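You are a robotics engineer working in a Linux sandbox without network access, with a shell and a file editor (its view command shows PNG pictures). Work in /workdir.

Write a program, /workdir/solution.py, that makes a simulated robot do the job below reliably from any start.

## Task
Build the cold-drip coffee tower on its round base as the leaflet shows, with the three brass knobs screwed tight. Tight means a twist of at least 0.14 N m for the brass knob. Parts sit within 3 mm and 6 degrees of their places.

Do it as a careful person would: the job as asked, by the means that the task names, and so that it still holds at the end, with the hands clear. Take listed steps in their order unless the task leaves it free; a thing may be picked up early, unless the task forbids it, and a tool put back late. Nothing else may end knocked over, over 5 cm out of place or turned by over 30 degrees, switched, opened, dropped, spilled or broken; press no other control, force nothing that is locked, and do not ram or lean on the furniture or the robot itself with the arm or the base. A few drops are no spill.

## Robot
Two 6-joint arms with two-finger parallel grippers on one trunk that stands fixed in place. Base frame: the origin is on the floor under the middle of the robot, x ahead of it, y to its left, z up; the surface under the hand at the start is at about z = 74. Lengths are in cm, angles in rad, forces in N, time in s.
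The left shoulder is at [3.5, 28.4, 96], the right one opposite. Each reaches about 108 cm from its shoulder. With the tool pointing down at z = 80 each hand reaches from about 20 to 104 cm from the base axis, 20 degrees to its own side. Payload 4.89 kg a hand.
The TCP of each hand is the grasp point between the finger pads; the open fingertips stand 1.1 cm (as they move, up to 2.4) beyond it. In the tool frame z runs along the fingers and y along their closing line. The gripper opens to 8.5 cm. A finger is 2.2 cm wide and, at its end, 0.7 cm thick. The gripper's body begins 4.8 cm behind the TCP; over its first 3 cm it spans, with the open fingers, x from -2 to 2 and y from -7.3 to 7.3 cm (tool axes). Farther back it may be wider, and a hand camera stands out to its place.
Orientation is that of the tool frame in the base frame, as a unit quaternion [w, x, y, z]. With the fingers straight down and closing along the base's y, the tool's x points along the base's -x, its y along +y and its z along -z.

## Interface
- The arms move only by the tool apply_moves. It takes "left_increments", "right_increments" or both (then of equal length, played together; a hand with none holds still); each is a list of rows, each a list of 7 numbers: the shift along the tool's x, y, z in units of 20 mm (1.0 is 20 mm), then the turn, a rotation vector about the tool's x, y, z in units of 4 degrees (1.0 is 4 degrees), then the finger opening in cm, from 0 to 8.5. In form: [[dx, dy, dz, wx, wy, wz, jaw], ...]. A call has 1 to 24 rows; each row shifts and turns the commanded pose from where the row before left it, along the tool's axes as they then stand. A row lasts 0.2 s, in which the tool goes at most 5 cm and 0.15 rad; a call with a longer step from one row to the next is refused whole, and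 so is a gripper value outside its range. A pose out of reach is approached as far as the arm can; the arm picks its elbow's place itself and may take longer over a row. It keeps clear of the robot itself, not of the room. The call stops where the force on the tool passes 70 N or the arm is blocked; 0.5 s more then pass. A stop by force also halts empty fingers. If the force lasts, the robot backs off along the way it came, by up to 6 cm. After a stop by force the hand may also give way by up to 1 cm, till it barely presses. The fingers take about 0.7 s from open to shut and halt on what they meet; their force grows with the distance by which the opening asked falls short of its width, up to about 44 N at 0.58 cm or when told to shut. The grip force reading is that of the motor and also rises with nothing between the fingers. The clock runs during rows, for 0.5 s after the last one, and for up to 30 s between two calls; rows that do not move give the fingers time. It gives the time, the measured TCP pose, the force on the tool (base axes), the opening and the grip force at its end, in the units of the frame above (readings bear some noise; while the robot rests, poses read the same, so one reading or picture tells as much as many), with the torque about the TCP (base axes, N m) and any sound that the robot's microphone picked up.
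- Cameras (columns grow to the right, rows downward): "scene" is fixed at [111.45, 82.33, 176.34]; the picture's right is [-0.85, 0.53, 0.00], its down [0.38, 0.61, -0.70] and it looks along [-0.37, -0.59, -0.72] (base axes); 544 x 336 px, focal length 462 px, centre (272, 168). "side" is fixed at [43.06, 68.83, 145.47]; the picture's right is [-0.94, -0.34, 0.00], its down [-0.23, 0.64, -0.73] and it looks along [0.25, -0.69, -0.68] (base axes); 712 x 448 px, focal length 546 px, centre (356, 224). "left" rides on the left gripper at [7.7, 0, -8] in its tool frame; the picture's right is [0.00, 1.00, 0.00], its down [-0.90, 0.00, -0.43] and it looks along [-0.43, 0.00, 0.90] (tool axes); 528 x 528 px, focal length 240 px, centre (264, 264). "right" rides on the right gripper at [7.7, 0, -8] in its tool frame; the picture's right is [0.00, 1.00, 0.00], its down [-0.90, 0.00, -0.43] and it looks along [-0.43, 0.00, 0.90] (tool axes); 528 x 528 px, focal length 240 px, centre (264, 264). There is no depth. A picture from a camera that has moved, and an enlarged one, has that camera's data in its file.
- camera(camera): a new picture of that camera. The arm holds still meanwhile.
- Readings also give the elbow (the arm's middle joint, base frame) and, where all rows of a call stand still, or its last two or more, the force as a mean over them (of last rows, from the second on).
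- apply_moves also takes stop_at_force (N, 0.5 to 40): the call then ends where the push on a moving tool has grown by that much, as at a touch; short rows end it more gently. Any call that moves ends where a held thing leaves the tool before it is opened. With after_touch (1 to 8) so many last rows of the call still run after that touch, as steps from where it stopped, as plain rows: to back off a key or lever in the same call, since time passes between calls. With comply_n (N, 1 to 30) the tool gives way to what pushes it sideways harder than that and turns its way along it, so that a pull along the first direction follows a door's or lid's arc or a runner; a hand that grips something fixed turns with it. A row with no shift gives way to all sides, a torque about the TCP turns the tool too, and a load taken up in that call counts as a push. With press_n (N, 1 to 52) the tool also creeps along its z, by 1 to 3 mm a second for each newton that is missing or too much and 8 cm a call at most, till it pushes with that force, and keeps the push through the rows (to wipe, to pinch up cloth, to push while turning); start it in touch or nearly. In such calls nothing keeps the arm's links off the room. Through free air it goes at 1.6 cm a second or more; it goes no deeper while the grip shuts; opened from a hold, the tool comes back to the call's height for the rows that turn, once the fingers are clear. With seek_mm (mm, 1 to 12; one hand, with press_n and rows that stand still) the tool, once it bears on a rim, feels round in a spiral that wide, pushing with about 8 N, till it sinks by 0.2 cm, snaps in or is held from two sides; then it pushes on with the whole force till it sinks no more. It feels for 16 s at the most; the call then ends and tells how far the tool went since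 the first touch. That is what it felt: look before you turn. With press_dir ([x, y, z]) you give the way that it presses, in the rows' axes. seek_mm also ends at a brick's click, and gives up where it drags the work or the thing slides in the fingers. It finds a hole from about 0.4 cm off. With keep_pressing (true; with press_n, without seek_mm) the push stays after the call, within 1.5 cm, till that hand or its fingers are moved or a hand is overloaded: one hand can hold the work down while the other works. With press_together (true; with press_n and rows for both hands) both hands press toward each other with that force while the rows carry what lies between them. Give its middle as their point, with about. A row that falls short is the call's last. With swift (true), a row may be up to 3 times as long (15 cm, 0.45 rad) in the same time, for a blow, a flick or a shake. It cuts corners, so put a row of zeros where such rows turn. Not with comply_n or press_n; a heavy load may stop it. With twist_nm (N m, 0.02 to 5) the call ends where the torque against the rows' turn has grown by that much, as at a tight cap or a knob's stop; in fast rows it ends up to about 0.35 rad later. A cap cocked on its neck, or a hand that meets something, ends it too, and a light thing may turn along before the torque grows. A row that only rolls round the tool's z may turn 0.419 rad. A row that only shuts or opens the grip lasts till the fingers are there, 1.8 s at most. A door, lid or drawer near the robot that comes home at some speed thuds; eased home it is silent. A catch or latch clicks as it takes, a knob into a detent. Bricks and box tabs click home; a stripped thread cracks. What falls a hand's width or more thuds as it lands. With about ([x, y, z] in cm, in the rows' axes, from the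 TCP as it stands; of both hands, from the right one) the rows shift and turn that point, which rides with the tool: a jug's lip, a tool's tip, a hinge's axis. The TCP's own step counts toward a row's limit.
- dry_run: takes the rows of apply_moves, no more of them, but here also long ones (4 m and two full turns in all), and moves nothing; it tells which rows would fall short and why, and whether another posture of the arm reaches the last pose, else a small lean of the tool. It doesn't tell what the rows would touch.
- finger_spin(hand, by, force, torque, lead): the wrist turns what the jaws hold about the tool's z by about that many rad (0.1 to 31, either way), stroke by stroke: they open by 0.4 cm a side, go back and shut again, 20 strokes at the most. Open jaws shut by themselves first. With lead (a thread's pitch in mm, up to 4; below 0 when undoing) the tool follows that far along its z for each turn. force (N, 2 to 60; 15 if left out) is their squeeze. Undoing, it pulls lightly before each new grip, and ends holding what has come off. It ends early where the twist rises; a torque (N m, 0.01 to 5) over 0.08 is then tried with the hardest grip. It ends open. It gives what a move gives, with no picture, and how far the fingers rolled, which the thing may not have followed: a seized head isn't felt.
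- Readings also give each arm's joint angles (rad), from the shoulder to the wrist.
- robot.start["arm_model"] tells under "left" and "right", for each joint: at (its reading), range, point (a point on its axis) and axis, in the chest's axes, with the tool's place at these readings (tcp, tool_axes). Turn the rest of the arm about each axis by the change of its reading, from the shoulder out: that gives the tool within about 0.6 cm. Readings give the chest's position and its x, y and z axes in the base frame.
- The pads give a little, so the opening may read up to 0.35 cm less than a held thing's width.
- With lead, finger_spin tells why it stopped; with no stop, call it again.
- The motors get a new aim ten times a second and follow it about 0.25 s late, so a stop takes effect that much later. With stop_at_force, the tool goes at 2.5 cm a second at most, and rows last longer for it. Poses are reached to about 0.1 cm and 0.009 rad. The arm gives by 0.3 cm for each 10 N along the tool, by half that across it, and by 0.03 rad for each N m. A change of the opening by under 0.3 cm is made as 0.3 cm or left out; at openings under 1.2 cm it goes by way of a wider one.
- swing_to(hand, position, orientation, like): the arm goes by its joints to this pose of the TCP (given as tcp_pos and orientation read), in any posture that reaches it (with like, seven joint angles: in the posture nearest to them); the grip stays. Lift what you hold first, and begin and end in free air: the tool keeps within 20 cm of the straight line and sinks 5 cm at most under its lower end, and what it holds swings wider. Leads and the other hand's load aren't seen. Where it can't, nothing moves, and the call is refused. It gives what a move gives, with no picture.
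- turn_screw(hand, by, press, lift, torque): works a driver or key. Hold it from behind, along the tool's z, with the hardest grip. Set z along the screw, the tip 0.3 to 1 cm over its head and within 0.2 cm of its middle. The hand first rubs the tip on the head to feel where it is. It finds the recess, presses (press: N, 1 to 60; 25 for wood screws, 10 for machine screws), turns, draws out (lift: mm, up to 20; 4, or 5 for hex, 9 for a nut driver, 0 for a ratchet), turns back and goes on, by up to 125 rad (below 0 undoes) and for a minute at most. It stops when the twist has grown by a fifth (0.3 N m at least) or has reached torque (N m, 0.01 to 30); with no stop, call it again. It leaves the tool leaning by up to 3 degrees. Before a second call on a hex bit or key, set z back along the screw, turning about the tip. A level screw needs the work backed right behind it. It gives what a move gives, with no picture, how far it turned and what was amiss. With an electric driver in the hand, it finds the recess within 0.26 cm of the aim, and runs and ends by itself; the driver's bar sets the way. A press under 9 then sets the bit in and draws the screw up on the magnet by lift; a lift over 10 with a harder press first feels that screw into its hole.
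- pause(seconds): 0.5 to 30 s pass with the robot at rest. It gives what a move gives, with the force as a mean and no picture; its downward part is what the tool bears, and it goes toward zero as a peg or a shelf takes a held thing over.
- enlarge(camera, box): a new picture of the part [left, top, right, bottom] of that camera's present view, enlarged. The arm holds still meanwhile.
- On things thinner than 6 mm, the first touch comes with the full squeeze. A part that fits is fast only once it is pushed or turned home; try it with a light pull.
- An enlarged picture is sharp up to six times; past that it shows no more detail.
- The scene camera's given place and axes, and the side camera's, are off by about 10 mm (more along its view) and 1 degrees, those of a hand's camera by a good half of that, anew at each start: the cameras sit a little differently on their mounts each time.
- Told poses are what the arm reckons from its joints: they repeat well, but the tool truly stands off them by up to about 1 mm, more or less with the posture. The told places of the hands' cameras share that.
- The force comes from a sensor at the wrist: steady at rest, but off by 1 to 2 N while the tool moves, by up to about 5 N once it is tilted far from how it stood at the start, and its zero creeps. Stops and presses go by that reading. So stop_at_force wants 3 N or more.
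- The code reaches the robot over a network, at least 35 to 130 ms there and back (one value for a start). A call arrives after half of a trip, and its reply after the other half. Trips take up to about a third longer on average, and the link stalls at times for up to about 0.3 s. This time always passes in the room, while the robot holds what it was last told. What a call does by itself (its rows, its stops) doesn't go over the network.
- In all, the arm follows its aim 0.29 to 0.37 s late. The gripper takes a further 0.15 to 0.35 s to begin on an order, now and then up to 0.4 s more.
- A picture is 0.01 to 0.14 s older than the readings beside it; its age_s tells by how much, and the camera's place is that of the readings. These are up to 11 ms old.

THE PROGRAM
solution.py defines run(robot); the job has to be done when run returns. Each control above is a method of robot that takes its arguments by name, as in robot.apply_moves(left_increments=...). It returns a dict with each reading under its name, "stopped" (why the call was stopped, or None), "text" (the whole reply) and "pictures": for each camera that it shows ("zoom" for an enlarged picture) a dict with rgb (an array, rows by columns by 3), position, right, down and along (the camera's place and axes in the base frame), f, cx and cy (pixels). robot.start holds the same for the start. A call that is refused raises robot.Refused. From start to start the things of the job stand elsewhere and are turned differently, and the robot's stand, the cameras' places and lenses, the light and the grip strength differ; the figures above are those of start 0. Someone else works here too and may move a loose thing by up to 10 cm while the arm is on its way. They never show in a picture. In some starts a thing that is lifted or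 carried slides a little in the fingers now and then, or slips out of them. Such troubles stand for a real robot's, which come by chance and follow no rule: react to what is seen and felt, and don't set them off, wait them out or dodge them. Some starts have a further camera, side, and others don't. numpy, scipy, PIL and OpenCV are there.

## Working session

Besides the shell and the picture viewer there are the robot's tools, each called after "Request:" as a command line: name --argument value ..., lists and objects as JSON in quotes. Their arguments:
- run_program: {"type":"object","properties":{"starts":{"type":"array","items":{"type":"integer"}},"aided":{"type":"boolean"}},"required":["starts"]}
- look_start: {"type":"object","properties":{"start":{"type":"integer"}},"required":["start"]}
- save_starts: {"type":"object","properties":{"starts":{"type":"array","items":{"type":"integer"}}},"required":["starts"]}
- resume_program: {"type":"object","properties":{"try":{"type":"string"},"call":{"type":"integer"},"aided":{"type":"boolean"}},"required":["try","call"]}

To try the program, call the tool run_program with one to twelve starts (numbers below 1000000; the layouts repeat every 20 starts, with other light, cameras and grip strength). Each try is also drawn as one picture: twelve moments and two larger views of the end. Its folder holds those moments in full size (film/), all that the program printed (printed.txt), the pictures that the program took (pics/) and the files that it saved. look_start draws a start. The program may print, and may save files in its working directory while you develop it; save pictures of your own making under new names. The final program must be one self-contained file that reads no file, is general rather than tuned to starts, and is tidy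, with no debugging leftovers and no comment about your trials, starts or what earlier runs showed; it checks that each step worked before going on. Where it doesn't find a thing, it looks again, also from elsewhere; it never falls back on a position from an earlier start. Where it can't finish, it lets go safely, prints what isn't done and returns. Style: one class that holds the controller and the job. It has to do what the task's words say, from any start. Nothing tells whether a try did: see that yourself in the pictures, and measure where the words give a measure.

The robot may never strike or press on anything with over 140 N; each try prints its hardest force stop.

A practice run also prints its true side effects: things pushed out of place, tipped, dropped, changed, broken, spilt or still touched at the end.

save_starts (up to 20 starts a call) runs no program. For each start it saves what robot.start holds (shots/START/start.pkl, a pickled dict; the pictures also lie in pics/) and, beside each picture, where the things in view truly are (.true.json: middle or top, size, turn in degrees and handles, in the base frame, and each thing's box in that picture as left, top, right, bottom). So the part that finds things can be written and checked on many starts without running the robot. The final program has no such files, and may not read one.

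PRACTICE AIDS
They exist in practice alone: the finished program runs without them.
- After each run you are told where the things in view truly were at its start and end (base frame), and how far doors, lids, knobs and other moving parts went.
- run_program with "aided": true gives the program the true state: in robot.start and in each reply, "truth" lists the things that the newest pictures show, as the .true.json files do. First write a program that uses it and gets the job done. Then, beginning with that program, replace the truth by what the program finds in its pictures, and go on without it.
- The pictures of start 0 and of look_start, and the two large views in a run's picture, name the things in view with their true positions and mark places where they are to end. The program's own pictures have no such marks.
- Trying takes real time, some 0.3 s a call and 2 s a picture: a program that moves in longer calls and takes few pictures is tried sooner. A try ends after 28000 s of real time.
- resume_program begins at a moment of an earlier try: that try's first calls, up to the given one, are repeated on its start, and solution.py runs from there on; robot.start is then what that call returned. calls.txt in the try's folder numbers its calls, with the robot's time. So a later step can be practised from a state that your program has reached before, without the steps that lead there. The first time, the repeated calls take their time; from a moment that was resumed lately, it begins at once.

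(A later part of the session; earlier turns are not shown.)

```bash
cd /workdir && cat src/30_vision.py
```

```text
# ---------------------------------------------------------------- seeing

CAMERA_PLACE = np.array([7.7, 0.0, -8.0])   # in the tool's frame
CAMERA_PITCH = 0.445                        # between its line of sight and the tool's z
CAMERA = pose_of(CAMERA_PLACE, turn(-Y * CAMERA_PITCH) @ turn(Z * np.pi / 2))
PICTURE_SIZE, FOCAL_LENGTH = 528, 240
FAINT = 0.08                                # the step in a picture that counts as half an edge


def colour_planes(rgb):
    """Brightness, redness and yellowness, on log scales so that shade leaves the last two alone."""
    r, g, b = np.moveaxis(np.log(cv2.GaussianBlur(rgb.astype(np.float32), (0, 0), 0.8) + 12), -1, 0)
    return np.dstack([(r + g + b) / 3, r - g, g - b])


def project(view, points):
    local = carry(inverse(view.pose), points)
    return view.middle + view.f * local[..., :2] / np.maximum(local[..., 2:], 1e-3)


def sample(view, points):
    """The colours at which a view shows points, and which of them lie in the picture."""
    pixels = (project(view, points) - 0.5).astype(np.float32)
    flat = pixels.reshape(len(pixels), -1, 2)
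    colours = cv2.remap(view.image, flat, None, cv2.INTER_LINEAR, borderMode=cv2.BORDER_REPLICATE)
    return colours.reshape(*pixels.shape[:-1], 3), ((pixels > 1) & (pixels < PICTURE_SIZE - 2)).all(-1)


def behind_fingers(view, points):
    """Which points the camera's own gripper hides."""
    to_tool = inverse(view.tool)
    eye, local = carry(to_tool, view.pose[:3, 3]), carry(to_tool, points)
    hidden = np.zeros(local.shape[:-1], bool)
    for x in (2.0, 1.2, 0.4, -0.4, -1.2):
        share = (eye[0] - x) / np.maximum(eye[0] - local[..., 0], 1e-6)
        y, z = (np.abs(eye[1] + share * (local[..., 1] - eye[1])), eye[2] + share * (local[..., 2] - eye[2]))
        tip = tip_length(view.gap)
        pad = (x < 1.5) & (z < tip + 0.1) & (y > view.gap / 2 - 0.05) & (y < view.gap / 2 + 1.6)
        links = (z < tip - 3.2) & ((y > view.gap / 2 - 0.1 + 0.7 * np.minimum(z - tip + 4.5, 0)) | (z < -4.3))
        hidden |= (share < 1) & (pad | links)
    return hidden


def behind_other_arm(view, points):
    middles, radii = view.other_arm
    sights, middles = points - view.pose[:3, 3], middles[0] - view.pose[:3, 3]
    along = np.minimum(unit(sights) @ middles.T, norm(sights)[:, None])
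    aside = norm(middles) ** 2 - 2 * along * (unit(sights) @ middles.T) + along ** 2
    return ((aside < (1.15 * radii) ** 2) & (along > 0)).any(1)


def seen_edges(view, form, pose, screens=()):
    """The edge points of a part that a view shows, with their directions along and across the edge."""
    eye = view.pose[:3, 3]
    points, along = outline(form, carry(inverse(pose), eye))
    points, along = carry(pose, points), along @ pose[:3, :3].T
    across = np.cross(unit(points - eye), along)
    keep = (norm(across) > 0.2) & ~behind_fingers(view, points) & ~behind_other_arm(view, points)
    for screen in screens:
        if not screen.form.glass and norm(screen.pose[:3, 3] - pose[:3, 3]) < 30:
            keep &= depth_in(screen.form, carry(inverse(screen.pose), sight_lines(points, eye))).max(1) < 0.03
    return points[keep], along[keep], unit(across[keep])


def find_edges(view, points, along, across, reach):
    """For each model point, the offset of the best edge across it within reach, and its strength (0 to 1)."""
    pixel = norm(points - view.pose[:3, 3]).mean() / view.f
    reach = max(reach, 1.5 * pixel)
    step = max(0.6 * pixel, reach / 16)
    count = int(np.ceil(reach / step))
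    offsets = np.arange(-count - 3, count + 4) * step
    line = points[:, None] + offsets[:, None] * across[:, None]
    colours, inside = zip(*(sample(view, line + s * along[:, None]) for s in (-0.07, 0.0, 0.07)))
    profile = np.mean(colours, 0) * (1.0, 1.4, 1.4)
    steps = norm(profile[:, 4:] - profile[:, :-4])
    before, here, after = steps[:, :-2], steps[:, 1:-1], steps[:, 2:]
    strength = here ** 2 / (here ** 2 + FAINT ** 2) * ((here >= before) & (here > after))
    merit = np.sqrt(here) * strength * np.exp(-2 * (offsets[3:-3] / reach) ** 2)
    best = (np.arange(len(points)), merit.argmax(1))
    fine = 0.5 * (after - before)[best] / np.maximum((2 * here - before - after)[best], 1e-6)
    return offsets[3:-3][best[1]] + step * np.clip(fine, -0.5, 0.5), strength[best] * inside[1].all(1), inside[1].all(1)


def edge_equations(view, form, pose, reach, screens=()):
    """One view's evidence on a part's pose: edge points, directions across, offsets and weights."""
    points, along, across = seen_edges(view, form, pose, screens)
    if len(points):
        offset, strength, inside = find_edges(view, points, along, across, reach)
        return points[inside], across[inside], offset[inside], strength[inside]
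    return points, across, np.zeros(0), np.zeros(0)


def robust_step(rows, offsets, weights, scale, prior, drift):
    """Least squares that discounts outliers; drift is how far the unknowns have left their priors."""
    step = np.zeros(rows.shape[1])
    stiffness = 1 / np.square(prior)
    for width in (2.0, 1.2, 0.8, 0.8):
        w = weights / (1 + ((offsets - rows @ step) / (width * scale)) ** 2) ** 2 / (9 * scale ** 2)
        step = np.linalg.solve((rows.T * w) @ rows + np.diag(stiffness), (rows.T * w) @ offsets - stiffness * drift)
    return step


def nudged(pose, step, frame):
    """A pose after a shift and a turn, both given in the axes and about the origin of a frame."""
    return frame @ pose_of(step[:3], turn(step[3:6])) @ inverse(frame) @ pose


def fit(views, form, pose, prior, reaches=(0.6, 0.4, 0.25, 0.15, 0.1, 0.1), frame=None, screens=()):
    """Fits a part's pose to the edges in views; returns it with the share of its edges that were found.

    prior holds how far it may be off in shift and turn, along the axes of frame.
    """
    drift, quality = np.zeros(6), 0.0
    for reach in reaches if views else ():
        about = pose_of(carry(pose, form.height / 2 * Z)) if frame is None else frame
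        found = [edge_equations(view, form, pose, reach, screens) for view in views]
        points, across, offsets, weights = (np.concatenate(column) for column in zip(*found))
        if len(points) < 12:
            return pose, 0.0
        rows = np.hstack([across @ about[:3, :3], np.cross(points - about[:3, 3], across) @ about[:3, :3]])
        step = robust_step(rows, offsets, weights, 0.4 * reach, np.asarray(prior), drift)
        pose, drift = nudged(pose, step, about), drift + step
        quality = np.mean(weights * (np.abs(offsets - rows @ step) < 0.07))
    return pose, quality


# ---------------------------------------------------------------- finding

TABLE = 74.0
CELL = 0.25
ON_TABLE = (1, 1, 1e-3, 1e-4, 1e-4, 1e-4)       # priors for fit
TURNED_ON_TABLE = (1, 1, 1e-3, 1e-4, 1e-4, 0.2)
PROPPED = (1, 1, 1, 0.15, 0.15, 0.2)


def table_tint(views):
    """The colour of the table top in a camera's views: that of most of their tan pixels."""
    pixels = np.vstack([view.image[::4, ::4].reshape(-1, 3) for view in views])
    return np.median(pixels[(pixels[:, 2] > 0.22) & (pixels[:, 1] < 0.45)], 0)


def level_grid(middle, half_sizes):
    xs, ys = (np.arange(m - h, m + h, CELL) for m, h in zip(middle, half_sizes))
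    return np.dstack(np.broadcast_arrays(xs[:, None], ys[None], 0.0))


def plan_view(view, grid, z):
    """A view redrawn on a level plane, less the table's colour, and where it shows that plane."""
    colours, inside = sample(view, grid + z * Z)
    inside[inside] = ~behind_fingers(view, grid[inside] + z * Z)
    return colours - view.table.astype(np.float32), inside.astype(np.float32)


def ring_kernel(inner, outer):
    size = int(outer / CELL) + 2
    a, b = np.mgrid[-size:size + 1, -size:size + 1] * CELL
    r = np.hypot(a, b)
    kernel = np.clip((outer - r) / CELL + 0.5, 0, 1) * np.clip((r - inner) / CELL + 0.5 + (inner <= 0), 0, 1)
    return (kernel / kernel.sum()).astype(np.float32), np.arctan2(b, a)


def ring_mean(image, inner, outer):
    return cv2.filter2D(image, -1, ring_kernel(inner, outer)[0], borderType=cv2.BORDER_CONSTANT)


def roundness(colours, inside, radius, slack):
    """How well the edges of a plan view follow a circle about each of its cells."""
    da, db = (cv2.Sobel(colours, -1, *order, scale=0.25) * np.float32((1.0, 1.4, 1.4)) for order in ((0, 1), (1, 0)))
    aa, bb, ab = (da * da).sum(2), (db * db).sum(2), (da * db).sum(2)
    gain = inside / (aa + bb + np.float32(FAINT ** 2))
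    kernel, angle = ring_kernel(radius - slack, radius + slack)
    return sum(cv2.filter2D(field * gain, -1, (kernel * wave).astype(np.float32), borderType=cv2.BORDER_CONSTANT)
               for field, wave in ((aa - bb, np.cos(2 * angle)), (2 * ab, np.sin(2 * angle))))


def face_of(form):
    """The ring (inner radius, outer radius, z) on which a standing part shows its own colour."""
    if form.glass:
        return 1.0, 0.8 * form.rounds[0][0], form.height / 2
    if form.dome:
        return 0.0, 0.8 * form.radius, form.height - form.dome
    return max([bore[0] + 0.1 for bore in form.bores], default=0.0), form.radius - 0.15, form.height


def likeness(form, colour):
    """How much a colour, taken relative to the table's, is that of a part (0 to 1)."""
    size = norm(form.tint[1:])
    along = colour[..., 1:] @ form.tint[1:] / size
    aside = colour[..., 1:] @ np.array([-form.tint[2], form.tint[1]]) / size
    miss = ((colour[..., 0] - form.tint[0]) / 0.6) ** 2 + ((along - size) / (0.03 + 0.45 * size)) ** 2
    return np.exp(-0.5 * (miss + (aside / (0.05 + 0.25 * size)) ** 2))


def peaks(score, grid, count, apart):
    score, places = score.copy(), []
    for _ in range(count):
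        cell = np.unravel_index(score.argmax(), score.shape)
        if score[cell] <= 0.02:
            break
        places.append(grid[cell])
        score[norm(grid - grid[cell]) < apart] = 0
    return places


def likely_places(views, form, grid, foot, count):
    """Where a round part may stand with its foot at a height, the likeliest place first."""
    inner, outer, face_z = face_of(form)
    radius, _, rim_z = max(form.rounds, key=lambda piece: piece[2])
    total, seen = 0.0, 0.0
    for view in views:
        colours, inside = plan_view(view, grid, foot + rim_z)
        if inside.any():
            edge = roundness(colours, inside, radius, 0.12 + 0.03 * radius)
            share = ring_mean(inside, 0, radius + 0.3)
            if face_z != rim_z:
                colours, inside = plan_view(view, grid, foot + face_z)
            tint = ring_mean(colours * inside[..., None], inner, outer) / (ring_mean(inside, inner, outer)[..., None] + 1e-3)
            total = total + share ** 2 * np.maximum(edge, 0) * (0.15 + likeness(form, tint))
            seen = seen + share ** 3
    return peaks(total / (seen + 0.4), grid, count, min(form.radius, 3.0)) if np.ndim(total) else []


def showing(views, form, pose):
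    """The views that show most of a part."""
    points = carry(pose, form.edges[::7, :3])
    return [v for v in views if np.mean(sample(v, points[None])[1] & ~behind_fingers(v, points)) > 0.7]


def colour_match(views, form, pose):
    inner, outer, z = face_of(form)
    points = carry(pose, np.linspace(inner, outer, 6)[1:-1, None, None] * radial(socket_angles(24)) + z * Z)
    matches = []
    for view in views:
        colours, inside = sample(view, points)
        inside &= ~behind_fingers(view, points)
        if inside.any():
            matches.append(likeness(form, np.median(colours[inside], 0) - view.table))
    return np.mean(matches) if matches else 0.0


def socket_yaw(views, form, pose):
    """The yaw at which the sockets of the base or a shelf fall on dark spots, and how dark the palest is."""
    angles = socket_angles(180)
    radii = SOCKET_RADIUS + np.linspace(-0.35, 0.35, 5)
    points = carry(pose, radii[:, None, None] * radial(angles) + form.height * Z)
    dark = []
    for view in views:
        colours, inside = sample(view, points)
        bright = colours[..., 0].mean(0)
        around = np.minimum(np.roll(bright, 6), np.roll(bright, -6))
        dark.append(np.where(inside.all(0), around - bright, np.nan))
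    dark = np.nansum(dark, 0) / np.maximum(np.isfinite(dark).sum(0), 1)
    dark = np.mean([np.roll(dark, k) for k in (-1, 0, 1)], 0).reshape(form.sockets, -1)
    best = np.minimum(dark, 0.5).mean(0).argmax()
    return angles[best], np.sort(dark[:, best])[form.sockets // 3]


def examine(views, name, pose):
    """Fits a part to where it roughly lies on the table; returns its pose and the trust in that (0 to 1)."""
    form = SHAPES[name]
    views = showing(views, form, pose)
    if not views:
        return pose, 0.0
    if not form.sockets:
        pose, quality = fit(views, form, pose, ON_TABLE, (0.4, 0.25, 0.15, 0.1))
        return pose, quality * np.sqrt(colour_match(views, form, pose))
    plain = shape(form.rounds, bores=form.bores)
    prior = (1, 1, 0.6, 1e-3, 1e-3, 0.2) if name == "base" else PROPPED
    leans = [0 * Z] if name == "base" else [0 * Z, *(0.15 * radial(socket_angles(3)))]
    pose, quality = max((fit(views, plain, pose @ pose_of(3 * norm(lean) * Z, turn(lean)), prior, (1, 0.8, 0.6, 0.4, 0.3))
                         for lean in leans), key=lambda result: result[1])
    for _ in range(2):
        pose = pose @ upright(0 * Z, socket_yaw(views, form, pose)[0])
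        pose, quality = fit(views, form, pose, prior, (0.6, 0.4, 0.25, 0.15, 0.1))
    six_holes = socket_yaw(views, SHAPES["middle shelf"], pose @ upright((form.height - 1.38) * Z))[1] > 0.15
    return pose, quality * (1.0 if six_holes == (form.sockets == 6) else 0.4)


def sightings_of(views, name, grid, table, count):
    """The places in a grid where a round part may be, as (trust, pose), the best first."""
    foot = table + (1.2 if "shelf" in name else 0.0)
    found = [examine(views, name, upright(place + foot * Z))[::-1]
             for place in likely_places(views, SHAPES[name], grid, foot, count)]
    return sorted(found, key=lambda sighting: -sighting[0])


def fit_mount(views, rough):
    """Finds how a hand's camera sits on its mount from views all round the base, whose pose is roughly known.

    Returns the mount, the base's pose and the share of its edges that they explain.
    """
    form, mount, drift, sighted = SHAPES["base"], np.eye(4), np.zeros(12), []
    base = upright([*rough[:2, 3], TABLE], yaw_of(rough))
    for view in views:
        for trust, pose in sightings_of([view], "base", level_grid(rough[:2, 3], (13, 13)), rough[2, 3], 1):
            if trust > 0.55:
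                pose = upright(pose[:3, 3], yaw_of(base) + wrap(yaw_of(pose) - yaw_of(base), 2 * np.pi / 3))
                sighted.append((view, inverse(view.pose) @ pose))
    if len(sighted) < 4:
        return mount, base, 0.0
    prior = np.array([2, 2, 0.08, 1e-3, 1e-3, 0.2] + [0.7] * 3 + [0.015] * 3)
    for stage, reach in enumerate((1.5, 0.6, 0.3, 0.2, 0.15, 0.1, 0.1, 0.1)):
        rows, offsets, weights = [], [], []
        for view, sighting in sighted:
            view.pose = view.told @ mount
            pose = view.pose @ sighting if stage < 3 else base
            points, across, offset, weight = edge_equations(view, form, pose, 0.1 if stage < 3 else reach)
            axes, arm = view.pose[:3, :3], points - view.pose[:3, 3]
            rows.append(np.hstack([across, np.cross(points - base[:3, 3], across),
                                   -across @ axes, -np.cross(arm, across) @ axes]))
            offsets.append(offset + np.sum(across * (points - carry(base @ inverse(pose), points)), 1))
            weights.append(weight)
        rows, offsets, weights = np.vstack(rows), np.concatenate(offsets), np.concatenate(weights)
        step = robust_step(rows, offsets, weights, 0.4 * reach, prior, drift)
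        base, mount = nudged(base, step, pose_of(base[:3, 3])), mount @ pose_of(step[6:9], turn(step[9:]))
        drift += step
    return mount, base, np.mean(weights * (np.abs(offsets - rows @ step) < 0.07))


def part_at(name, pose, trust=1.0):
    return Record(name=name, form=SHAPES[name], pose=pose, trust=trust)


def rack_pose(views, grid):
    """Where the rack stands, but for a half turn: where all views show wood at each of its six posts."""
    hull, seen = 1.0, 0
    for view in views:
        plans = [plan_view(view, grid, TABLE + z) for z in (4.5, 7.5, 10.5)]
        wood = np.min([np.clip(c[..., 1] / 0.2, 0, 1) * np.clip(-c[..., 0] / 0.2, 0, 1) for c, _ in plans], 0)
        inside = np.min([inside for _, inside in plans], 0)
        hull, seen = np.minimum(hull, np.where(inside > 0, ring_mean(wood, 0, 0.8), 1)), seen + inside
    hull = np.sqrt(np.maximum(hull * (seen >= 2), 0)).astype(np.float32)
    posts = [place for name, place in RACK if "post" in name]
    gaps = [(u, v, 0) for u in (-3, 3) for v in (-3, 0, 3)]
    best = (0.0, np.eye(4))
    for yaw in np.linspace(0, np.pi, 45, False):
        kernel = np.zeros((61, 61), np.float32)
        for places, weight in ((posts, 1), (gaps, -1)):
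            kernel[tuple(np.round(carry(upright(0 * Z, yaw), places)[:, :2].T / CELL).astype(int) + 30)] = weight
        score = cv2.filter2D(hull, -1, kernel, borderType=cv2.BORDER_CONSTANT)
        if score.max() > best[0]:
            best = (score.max(), upright(grid[np.unravel_index(score.argmax(), score.shape)] + TABLE * Z, yaw))
    return best[1]


def rack_parts(views, grid):
    """The rack, and the posts and the stem in it, the right way round."""
    rough, choices = rack_pose(views, grid), []
    for rack in (rough, rough @ upright(0 * Z, np.pi)):
        for reaches in ((0.9, 0.6, 0.35, 0.2), (0.5, 0.3, 0.2)):
            blocks = [part_at("rack", rack @ pose_of(u * X)) for u in (-3.0, 6.0)]
            posts = [part_at(name, rack @ pose_of(place)) for name, place in RACK[:6]]
            for post in posts:
                others = [other for other in blocks + posts if other is not post]
                post.pose, post.trust = fit(showing(views, post.form, post.pose), post.form, post.pose,
                                            TURNED_ON_TABLE, reaches, screens=others)
            rack = through([place for _, place in RACK[:6]], [post.pose[:3, 3] for post in posts],
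                           [post.trust ** 3 + 1e-6 for post in posts])
        parts = [part_at(name, rack @ pose_of(place), np.mean([post.trust for post in posts])) for name, place in RACK]
        choices.append((parts[0].trust, blocks, parts))
    return max(choices, key=lambda choice: choice[0])[1:]


def clutter_map(views, grid):
    """Which cells of a grid are anything but bare table."""
    odd, seen = 0.0, 0.0
    for view in views:
        colours, inside = plan_view(view, grid, TABLE)
        fine, coarse = (cv2.GaussianBlur(colours[..., 0], (0, 0), width) for width in (1.0, 3.0))
        odd = odd + inside * ((norm(colours[..., 1:]) > 0.16) | (np.abs(fine - coarse) > 0.09) | (coarse < -0.8))
        seen = seen + inside
    return (odd >= 0.6 * seen).astype(np.float32)
```

```bash
cd /workdir && cat src/40_hand.py
```

```text
# ---------------------------------------------------------------- the arms

DOWN = np.diag([-1.0, 1.0, -1.0])   # the tool's axes with the fingers down and the camera toward the robot
SIDE = {"left": 1, "right": -1}
ARM_FOOT = {hand: np.array([6.0, 42.0 * SIDE[hand], 96.0]) for hand in HANDS}
UPPER_ARM, FOREARM, WRIST_OFFSET, WRIST_LINK, HAND_LENGTH = 42.5, 39.2, 13.3, 10.0, 24.2
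WIDE_OPEN = 8.5


def tip_length(gap):
    """How far the fingertips stand beyond the TCP at an opening."""
    return np.sqrt(5.75 ** 2 - (gap / 2 - 0.55) ** 2) - 3.3


def tool_axes(yaw, tilt):
    """The tool turned about the vertical, with its fingers tilted forward about their closing line."""
    return turn(Z * yaw) @ turn(-Y * tilt) @ DOWN


def heading(hand, place):
    return bearing(place - ARM_FOOT[hand])


def steering(hand, pose):
    """A tool pose as place, lean and yaw, with the yaw counted so that the wrist never passes its stop."""
    axes, ahead = pose[:3, :3] @ DOWN, heading(hand, pose[:3, 3])
    yaw = ahead + wrap(2 * np.arctan2(*Rotation.from_matrix(axes).as_quat()[2:]) - ahead)
    return np.array([*pose[:3, 3], *turn_vector(turn(-Z * yaw) @ axes)[:2], yaw])


def between(hand, start, end, step, eased=False):
    """The poses on the straight way from start to end, at most a step apart."""
    first, change = steering(hand, start), steering(hand, end) - steering(hand, start)
    steps = max(norm(change[:3]) / step, (norm(change[3:5]) + abs(change[5])) / 0.14, 1e-3)
    shares = np.linspace(0, 1, int(np.ceil(steps * (1.5 if eased else 1.0))) + 1)
    if eased:
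        shares = shares ** 2 * (3 - 2 * shares)
    return [pose_of(v[:3], turn(Z * v[5]) @ turn([v[3], v[4], 0]) @ DOWN) for v in first + shares[:, None] * change]


def rows_through(poses, jaw):
    steps = [inverse(before) @ after for before, after in zip(poses, poses[1:])]
    return [[*(step[:3, 3] / 2).tolist(), *(np.degrees(turn_vector(step)) / 4).tolist(), jaw] for step in steps]


def arm_joints(hand, poses):
    """The joints from the wrist to the elbow for each tool pose, and the reach that the arm has to spare."""
    offset = SIDE[hand] * WRIST_OFFSET
    wrist = poses[:, :3, 3] - HAND_LENGTH * poses[:, :3, 2] - ARM_FOOT[hand]
    across = radial(bearing(wrist.T) + np.arcsin(np.clip(offset / norm(wrist[:, :2]), -1, 1)) + np.pi / 2)
    link = wrist - WRIST_LINK * unit(np.cross(poses[:, :3, 2], across))
    end = link + offset * across
    span = norm(end)[:, None]
    along = (UPPER_ARM ** 2 - FOREARM ** 2 + span ** 2) / (2 * span)
    elbow = along * unit(end) + np.sqrt(np.maximum(UPPER_ARM ** 2 - along ** 2, 0)) * np.cross(unit(end), across)
    return ARM_FOOT[hand] + np.stack([wrist, link, end, elbow], 1), UPPER_ARM + FOREARM - span[:, 0]


def spare_reach(hand, poses):
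    return arm_joints(hand, np.reshape(poses, (-1, 4, 4)))[1]


def hand_balls(gap):
    """Balls (x, y, z, radius) that fill the gripper and its camera, in the tool's frame."""
    tip, knuckle = tip_length(gap), 4.3 + gap / WIDE_OPEN
    half = [(x, gap / 2 + 0.65, tip - z, 0.65) for x in (-0.45, 0.45) for z in (0.65, 1.6, 2.6, 3.6)]
    half += [(0, gap / 2 + 1.4, tip - 5.0, 1.6), (0, knuckle, -6.3, 2.0), (0, knuckle, -8.5, 2.0), (0, 1.5, -6.9, 2.1)]
    middle = [(8.15, 0, -9.4, 2.5), (4.8, 0, -11, 2.0), (-4.1, 0, -9.7, 2.2)]
    middle += [(0, 0, -z, 4.2) for z in (11, 15, 19.5, 24, 27)]
    return np.vstack([half, np.multiply(half, (1, -1, 1, 1)), middle])


def arm_balls(hand, poses, gap, load=()):
    """The middles (poses x balls x 3) and radii of balls that fill an arm; load holds points in the tool's frame."""
    poses = np.reshape(poses, (-1, 4, 4))
    balls = np.vstack([hand_balls(gap), *([*point, 0.2] for point in load)])
    middles = [balls[:, :3] @ poses[:, :3, :3].transpose(0, 2, 1) + poses[:, None, :3, 3]]
    joints = arm_joints(hand, poses)[0]
    for index, shares in enumerate(((0.5, 1.0, 1.3), (0.4, 0.8, 1.15), np.linspace(0.1, 1, 8))):
        middles.append(joints[:, index, None] + np.array(shares)[:, None] * np.diff(joints, axis=1)[:, index, None])
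    middles = np.hstack(middles)
    return middles, np.append(balls[:, 3], np.full(middles.shape[1] - len(balls), 4.8))


def clearance(middles, radii, things, other_arm):
    """For each pose of an arm, the least gap between its balls and things, the table or the other arm."""
    gaps = np.where(radii > 1, middles[..., 2] - TABLE, np.inf)
    for thing in things:
        near = norm(middles - thing.pose[:3, 3]) < thing.form.radius + thing.form.height + 10
        gaps[near] = np.minimum(gaps[near], -depth_in(thing.form, carry(inverse(thing.pose), middles[near])))
    large = other_arm[1] > 1
    apart = cdist(middles.reshape(-1, 3), other_arm[0][0, large]) - other_arm[1][large] - 3.0
    return (np.minimum(gaps, apart.min(1).reshape(gaps.shape)) - radii).min(1)


# ---------------------------------------------------------------- the leaflet

def hold(width, floor, depth, side=0.0):
    """A grip from above: how wide the part is there, how low on it a fingertip may reach, how far the tips
    reach past the middle of the grip, and how far that middle lies from the part's axis."""
    return Record(width=width, floor=floor, depth=depth, side=side)


SHELF_HOLD = hold(5.87, 0.2, 0.6, side=5.01)    # one finger in the middle hole and one on the rim
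HOLDS = {
    "coaster": hold(5.8, 0.42, 0.35), "carafe": hold(5.7, 4.6, 1.3), "funnel": hold(5.6, 0.95, 0.4),
    "long post": hold(2.0, 10.7, 1.5), "middle shelf": SHELF_HOLD, "brew cylinder": hold(4.55, 5.8, 1.3),
    "basket": hold(5.0, 4.8, 1.3), "shower disk": hold(5.0, 0.87, 0.36), "short post": hold(2.0, 8.0, 1.3),
    "top shelf": SHELF_HOLD, "knob": hold(2.06, 0.3, 0.5), "flask": hold(5.75, 7.3, 1.3),
    "valve stem": hold(1.2, 10.7, 1.1), "flask lid": hold(5.7, 0.92, 0.45),
}


def step_of(name, support, seat, entry, socket=None):
    """A part goes with its foot at the height seat over its support's, and meets it from entry above that."""
    return Record(name=name, support=support, seat=seat, entry=entry, socket=socket)


STEPS = [
    step_of("coaster", "base", 2.0, 0.4),
    step_of("carafe", "base", 3.2, 0.0),
    step_of("funnel", "carafe", 6.55, 0.8),
    *(step_of("long post", "base", 1.3, 1.1, angle) for angle in socket_angles(3)),
    step_of("middle shelf", "long post", 13.6, 1.0),
    step_of("brew cylinder", "middle shelf", -2.17, 3.55),
    step_of("basket", "brew cylinder", 3.0, 5.6),
    step_of("shower disk", "basket", 5.97, 0.75),
    *(step_of("short post", "middle shelf", 0.3, 1.1, angle + np.pi / 3) for angle in socket_angles(3)),
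    step_of("top shelf", "short post", 10.6, 2.5),
    *(step_of("knob", "top shelf", 1.4, 1.05, angle) for angle in socket_angles(3)),
    step_of("flask", "top shelf", -0.6, 2.0),
    step_of("valve stem", "flask", 0.7, 3.3),
    step_of("flask lid", "flask", 9.2, 4.5),
]


def grip_pose(name, spin, tilt, side=1):
    """The tool's pose in a part's frame when it holds the part."""
    grip = HOLDS[name]
    middle = side * grip.side * Y + (grip.floor + grip.depth * np.cos(tilt) + 1.1 * np.sin(abs(tilt))) * Z
    return upright(0 * Z, spin) @ pose_of(middle, tool_axes(0, tilt)) @ pose_of((grip.depth - tip_length(grip.width)) * Z)


def hover_height(name):
    """How far over its grip the hand is clear of a part."""
    return SHAPES[name].height - HOLDS[name].floor + 2.0


def symmetry(form):
    """How many ways round a part fits its place; 0 for any way."""
    return form.sockets or 4 * bool(form.squares)


def opening(name):
    """The opening with which the fingers come down round a part."""
    return min(HOLDS[name].width + (1.6 if HOLDS[name].side else 2.2), WIDE_OPEN)


def carry_height(step):
    """How far over its seat a part is brought in from the side."""
    return 1.2 + (SHAPES["flask"].height - step.seat if step.name == "valve stem" else step.entry) + 0.8


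def in_rack(name):
    return any(name == kind for kind, _ in RACK)


def seat_on(tower, step):
    """The pose in which a step's part is to end, as its supports stand in a tower."""
    supports = [part.pose for part in tower if part.name == step.support]
    if len(supports) > 1:
        return through(SOCKET_RADIUS * radial(socket_angles(3)), [carry(pose, step.seat * Z) for pose in supports])
    if step.socket is None:
        return supports[0] @ pose_of(step.seat * Z)
    return supports[0] @ upright(step.seat * Z + SOCKET_RADIUS * radial(step.socket), step.socket)


def finished(tower):
    """A tower with all the parts that it still lacks."""
    tower = list(tower)
    for step in STEPS[len(tower) - 1:]:
        tower.append(part_at(step.name, seat_on(tower, step)))
    return tower
```

```bash
cd /workdir && sed -n 1,300p src/50_builder.py
```

```text
# ---------------------------------------------------------------- the job

SURE = 0.3                                      # the trust from which a sighting counts
MARGIN = 2.5                                    # kept from everything on the way
SURVEYS = ((57, 0), (64, -8), (48, 6))          # x and y of the rows of views over the table
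TILTS = np.radians([0, 8, 16, -16, 24, 32, -32, 40])
STANDING = (0.4, 0.4, 0.01, 1e-4, 1e-4, 0.05)   # priors for fit
SHIFTED = (0.3, 0.3, 0.3, 1e-4, 1e-4, 1e-4)
LOOSE = (0.3, 0.3, 0.3, 0.04, 0.04, 0.04)
THREAD_PITCH = 0.1
TIGHT = 0.2                                     # N m, for the knobs


def pose_in(picture):
    axes = np.array([picture["right"], picture["down"], picture["along"]]).T
    return pose_of(picture["position"], Rotation.from_matrix(axes).as_matrix())


def ball_round(middle, radius):
    return middle + radius * np.vstack([np.eye(3), -np.eye(3)])


def without(things, *parts):
    return [thing for thing in things if not any(thing is part for part in parts)]


def viewpoint(hand, target, yaw, elevation, distance):
    """The tool pose from which a hand's camera faces a target; lower, if the arm cannot reach that."""
    for elevation in np.arange(elevation, 0, -0.05):
        axes = tool_axes(yaw, np.pi / 2 - CAMERA_PITCH - elevation)
        eye = target - distance * (np.cos(elevation) * radial(yaw) - np.sin(elevation) * Z)
        pose = pose_of(eye - axes @ CAMERA_PLACE, axes)
        if spare_reach(hand, pose)[0] > 1.5:
            break
    return pose


def grades(hand, poses, rise, gap, things, other_arm, margin):
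    """How good tool poses are, each with the pose that lies rise above it; below zero they will not do."""
    poses = np.array(poses)
    above = np.array([shifted(pose, rise * Z) for pose in poses])
    room = np.minimum(*(clearance(*arm_balls(hand, p, gap), things, other_arm) for p in (poses, above)))
    reach = np.minimum(spare_reach(hand, poses), spare_reach(hand, above))
    twist = np.abs([steering(hand, pose)[5] - 0.7 * heading(hand, pose[:3, 3]) for pose in poses])
    fault = np.min([room - margin, reach - 1.0, 2.0 - twist], 0)
    return np.where(fault < 0, fault, 12 + 1.5 * np.minimum(room, 1.8) + 0.4 * np.minimum(reach, 4) - twist)


class TowerBuilder:
    """Finds the parts with the hand cameras and sets them one by one: one hand works, the other watches.

    A step that goes wrong raises RuntimeError; the builder then takes stock and goes on from what it finds.
    """

    def __init__(self, robot):
        self.robot, self.reading = robot, robot.start
        self.aim = {hand: self.tool(hand) for hand in HANDS}
        self.jaw = dict.fromkeys(HANDS, WIDE_OPEN)
        self.held = dict.fromkeys(HANDS)
        self.mount = dict.fromkeys(HANDS, np.eye(4))
        self.table_tint, self.clutter = {}, None
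        self.middle = np.mean([self.aim[hand][1, 3] for hand in HANDS])
        self.tower, self.loose, self.rack, self.lost = [], [], [], []

    def things(self):
        return self.tower + self.loose + self.rack

    def steps_left(self):
        return STEPS[max(len(self.tower) - 1, 0):]

    # ------------------------------------------------------------ moving

    def tool(self, hand):
        w, *vector = self.reading[hand + "_orientation"]
        return pose_of(self.reading[hand + "_tcp_pos"], Rotation.from_quat([*vector, w]).as_matrix())

    def gap(self, hand):
        return min(self.reading[hand + "_finger_gap"], WIDE_OPEN)

    def balls(self, hand):
        return arm_balls(hand, self.tool(hand), self.gap(hand))

    def play(self, hand, poses, **options):
        """Takes a hand through poses, the first of which is its present aim; tells whether nothing stopped it."""
        rows = rows_through([*poses, poses[-1]], self.jaw[hand])
        for first in range(0, len(rows), 24):
            self.reading = self.robot.apply_moves(**{hand + "_increments": rows[first:first + 24]}, **options)
            if self.reading["stopped"]:
                break
        self.aim[hand] = self.tool(hand) if self.reading["stopped"] or "press_n" in options else poses[-1]
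        part = self.held[hand]
        if part and self.gap(hand) < HOLDS[part.name].width - 0.6:
            part.pose, self.held[hand] = self.tool(hand) @ part.in_tool, None
            self.lost.append(part)
            raise RuntimeError(f"the {part.name} slipped out of the fingers")
        return not self.reading["stopped"]

    def move(self, hand, *goals):
        """Moves a hand through free air on straight legs."""
        poses = [self.aim[hand]]
        for goal in goals:
            poses += between(hand, poses[-1], goal, 4.5, eased=True)[1:]
        if not self.play(hand, poses):
            raise RuntimeError(f"the {hand} arm was stopped on its way ({self.reading['stopped']})")
        miss = inverse(self.tool(hand)) @ self.aim[hand]
        if norm(miss[:3, 3]) > 0.15 or norm(turn_vector(miss)) > 0.012:
            self.aim[hand] = self.tool(hand)

    def rise(self, hand, height):
        self.move(hand, shifted(self.aim[hand], height * Z))

    def feel_down(self, hand, depth, step, force):
        """Lowers a hand by depth, or till it touches something; tells whether it went all the way."""
        poses = between(hand, self.aim[hand], shifted(self.aim[hand], -depth * Z), step)
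        return self.play(hand, poses, stop_at_force=force)

    def press(self, hand, force):
        down = (-Z @ self.aim[hand][:3, :3]).tolist()
        self.play(hand, [self.aim[hand]] * 5, press_n=force, press_dir=down)

    def set_jaw(self, hand, gap):
        self.jaw[hand] = float(min(gap, WIDE_OPEN))
        self.play(hand, [self.aim[hand]])

    def travel(self, hand, goal):
        """Takes a hand to a pose by the lowest way that keeps well clear of everything."""
        part, ends, ways = self.held[hand], (self.aim[hand], goal), []
        load = carry(part.in_tool, part.form.edges[::9, :3]) if part else ()
        gap = max(self.gap(hand), self.jaw[hand])
        lowest = min(end[2, 3] for end in ends)
        for level, pull in product(lowest + np.arange(0, 45, 4), (0, 8, 16)):
            lifts = [max(level - end[2, 3], 0) for end in ends]
            vias = [shifted(end, lift * Z - pull * radial(heading(hand, end[:3, 3])))
                    for end, lift in zip(ends, lifts) if lift]
            stops = [ends[0], *vias, goal]
            poses = np.array([p for a, b in zip(stops, stops[1:]) for p in between(hand, a, b, 2.0)])
            gaps = clearance(*arm_balls(hand, poses, gap, load), self.things(), self.balls(OTHER[hand]))
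            wanted = np.min([gaps[i] - 0.1 + 0.25 * norm(poses[:, :3, 3] - poses[i, :3, 3]) for i in (0, -1)], 0)
            reach = spare_reach(hand, poses)
            slack = min((gaps - np.minimum(wanted, MARGIN)).min(), 3 * (reach.min() - min(1.0, reach[0], reach[-1])))
            ways.append((slack, stops[1:]))
            if slack >= 0:
                break
        slack, stops = max(ways, key=lambda way: way[0])
        if slack < -1.5:
            raise RuntimeError(f"there is no clear way for the {hand} hand")
        self.move(hand, *stops)

    def watch_pose(self, hand, height):
        target = np.array([*self.tower[0].pose[:2, 3], height])
        above = max(14.0, TABLE + 29 - height)
        return viewpoint(hand, target, -1.3 * SIDE[hand], np.arctan2(above, 33), np.hypot(above, 33))

    def watch(self, hand, height):
        """Puts a hand out of the way, at its own side, where its camera faces the tower at a height."""
        pose = self.watch_pose(hand, height)
        if norm(pose[:3, 3] - self.aim[hand][:3, 3]) > 3:
            self.jaw[hand] = WIDE_OPEN
            self.travel(hand, pose)

    # ------------------------------------------------------------ looking

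    def look(self, hand, points=None, box=(0, 0, PICTURE_SIZE, PICTURE_SIZE)):
        """A view from a hand's camera, enlarged to take in points or a box of its picture."""
        if points is not None:
            eye = Record(pose=self.tool(hand) @ CAMERA @ self.mount[hand], f=FOCAL_LENGTH, middle=PICTURE_SIZE / 2)
            pixels = np.clip(project(eye, points), 0, PICTURE_SIZE)
            size = int(np.clip(np.ptp(pixels, axis=0).max(), PICTURE_SIZE / 6, PICTURE_SIZE))
            corner = np.clip((pixels.min(0) + pixels.max(0) - size) // 2, 0, PICTURE_SIZE - size)
            box = (*corner, *(corner + size))
        picture = self.robot.enlarge(camera=hand, box=[int(edge) for edge in box])["pictures"]["zoom"]
        return Record(hand=hand, image=colour_planes(picture["rgb"]), told=pose_in(picture),
                      pose=pose_in(picture) @ self.mount[hand], f=picture["f"],
                      middle=np.array([picture["cx"], picture["cy"]]), tool=self.tool(hand), gap=self.gap(hand),
                      other_arm=self.balls(OTHER[hand]), table=self.table_tint.get(hand))

    def look_at(self, hand, parts, border):
        points = np.vstack([carry(part.pose, part.form.edges[:, :3]) for part in parts])
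        return self.look(hand, np.vstack([points + nudge for nudge in ball_round(0, border)]))

    def survey(self, x, y):
        """Views of the whole table from high above, in a row across it."""
        def station(hand, offset):
            poses = [pose_of((x - back, self.middle + y + offset, TABLE + 51), tool_axes(0, 0.14)) for back in range(20)]
            return next((pose for pose in poses if spare_reach(hand, pose)[0] > 1.5), poses[-1])

        views = []
        self.jaw = dict.fromkeys(HANDS, WIDE_OPEN)
        self.travel("left", station("left", 38))
        for hand, offsets in (("right", (-12, -30, -48)), ("left", (38, 22, 6))):
            for offset in offsets:
                self.travel(hand, station(hand, offset))
                views.append(self.look(hand, box=(110, 0, 418, 308)))
            tint = self.table_tint.setdefault(hand, table_tint(views[-3:]))
            for view in views[-3:]:
                view.table = tint
        return views

    def whole_table(self):
        return level_grid((70, self.middle - 5), (38, 72))

    def find_base(self):
        """Finds the base and calibrates both hand cameras on it; returns the views of the table."""
        for x, y in SURVEYS:
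            views = self.survey(x, y)
            rough = {hand: sightings_of([view for view in views if view.hand == hand], "base", self.whole_table(), TABLE, 3)
                     for hand in HANDS}
            if all(found and found[0][0] > SURE for found in rough.values()):
                bases = [self.calibrate(hand, rough[hand][0][1], views) for hand in HANDS]
                if all(base.trust > 0.6 for base in bases) and norm(bases[0].pose[:3, 3] - bases[1].pose[:3, 3]) < 0.6:
                    self.tower, self.middle = bases[1:], bases[1].pose[1, 3]
                    self.clutter = clutter_map(views, self.whole_table())
                    return views
        raise RuntimeError("the base was not found")

    def calibrate(self, hand, rough, survey):
        top = np.array([*rough[:2, 3], TABLE + SHAPES["base"].height])
        views = showing([view for view in survey if view.hand == hand], SHAPES["base"], rough)
        for yaw, elevation, distance in ((-1.3, 1.12, 32), (0, 0.8, 36), (0, 1.33, 32), (1.3, 1.12, 32)):
            self.travel(hand, viewpoint(hand, top, heading(hand, top) + yaw * SIDE[hand], elevation, distance))
            views.append(self.look(hand, top + 10.5 * radial(socket_angles(12))))
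        self.travel(hand, pose_of((55, top[1] + 36 * SIDE[hand], TABLE + 42), DOWN))
        self.mount[hand], pose, quality = fit_mount(views, rough)
        for view in survey:
            view.pose = view.told @ self.mount[view.hand]
        return part_at("base", upright([*pose[:2, 3], TABLE], yaw_of(pose)), quality)

    def missing(self):
        """The parts of the steps to come whose places are not known."""
        names = [step.name for step in self.steps_left()]
        for part in self.loose:
            names.remove(part.name)
        return names

    def is_free(self, part):
        rim = carry(part.pose, (part.form.radius - 0.6) * radial(socket_angles(12)) + part.form.height / 2 * Z)
        return all(norm(rim[:, :2] - thing.pose[:2, 3]).min() > thing.form.radius / (1.42 if thing.form.squares else 1)
                   for thing in self.things() if thing.name != "rack" or not in_rack(part.name))

    def identify(self, views, grid):
        """Notes the missing parts that views show in a grid; returns doubtful sightings of the rest."""
        names = set(self.missing())
        found = [part_at(name, pose, trust) for name in names if not in_rack(name)
                 for trust, pose in sightings_of(views, name, grid, TABLE, 3 if "shelf" in name else 6)]
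        if any(map(in_rack, names)) and not self.rack:
            blocks, parts = rack_parts(views, grid)
            found += parts
            self.rack = blocks if parts[0].trust > SURE + 0.1 else []
        doubtful = []
        for part in sorted(found, key=lambda part: -part.trust):
            if part.name in self.missing() and self.is_free(part):
                again = any(lost.name == part.name and norm(lost.pose[:3, 3] - part.pose[:3, 3]) < 1 for lost in self.lost)
                sure = bool(self.rack) if in_rack(part.name) else part.trust > SURE + 0.2 * again
                (self.loose if sure else doubtful).append(part)
        return doubtful

    def look_near(self, place, radius):
        """Looks at a patch of the table from two sides and notes the missing parts in it."""
        hand, views = "left" if place[1] > self.middle else "right", []
        target = np.array([*place[:2], TABLE + 4])
        self.watch(OTHER[hand], TABLE + 20)
        self.jaw[hand] = WIDE_OPEN
        for yaw in (-0.5, 0.5):
            self.travel(hand, viewpoint(hand, target, heading(hand, target) + yaw, 1.15, 46))
            views.append(self.look(hand, ball_round(target, radius + 3)))
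        self.identify(views, level_grid(place[:2], (radius, radius)))

    def search(self, views):
        """Notes the missing parts in views of the whole table, with a closer look at the doubtful ones."""
        doubtful = self.identify(views, self.whole_table())
        for _ in range(3):
            for name in dict.fromkeys(self.missing()):
                part = next((part for part in doubtful if part.name == name and self.is_free(part)), None)
                if part and name in self.missing():
                    doubtful = without(doubtful, part)
                    self.look_near(part.pose[:3, 3], 20 if in_rack(name) else part.form.radius + 6)

    def find_parts(self, views=None):
        """Looks till all parts of the steps to come are found: from several places, and under the shelves."""
        for x, y in SURVEYS:
            if self.missing():
                self.search(views or self.survey(x, y))
            for shelf in [part for part in self.loose if part.form.sockets and part.pose[2, 3] > TABLE + 0.4]:
                if any(SHAPES[name].height < 2.5 and not SHAPES[name].sockets for name in self.missing()):
                    place = shelf.pose[:3, 3]
                    self.relocate(shelf)
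                    self.look_near(place, 12)
            views = None

    def refit(self, hand, part):
        """Takes a close look at a loose part; tells whether it is still there."""
        prior = (0.4, 0.4, 0.1, 0.02, 0.02, 0.05) if part.form.sockets else STANDING
        pose, part.trust = fit([self.look_at(hand, [part], 1.5)], part.form, part.pose, prior,
                               screens=without(self.things(), part))
        if part.trust > SURE:
            part.pose = pose
        return part.trust > SURE
```

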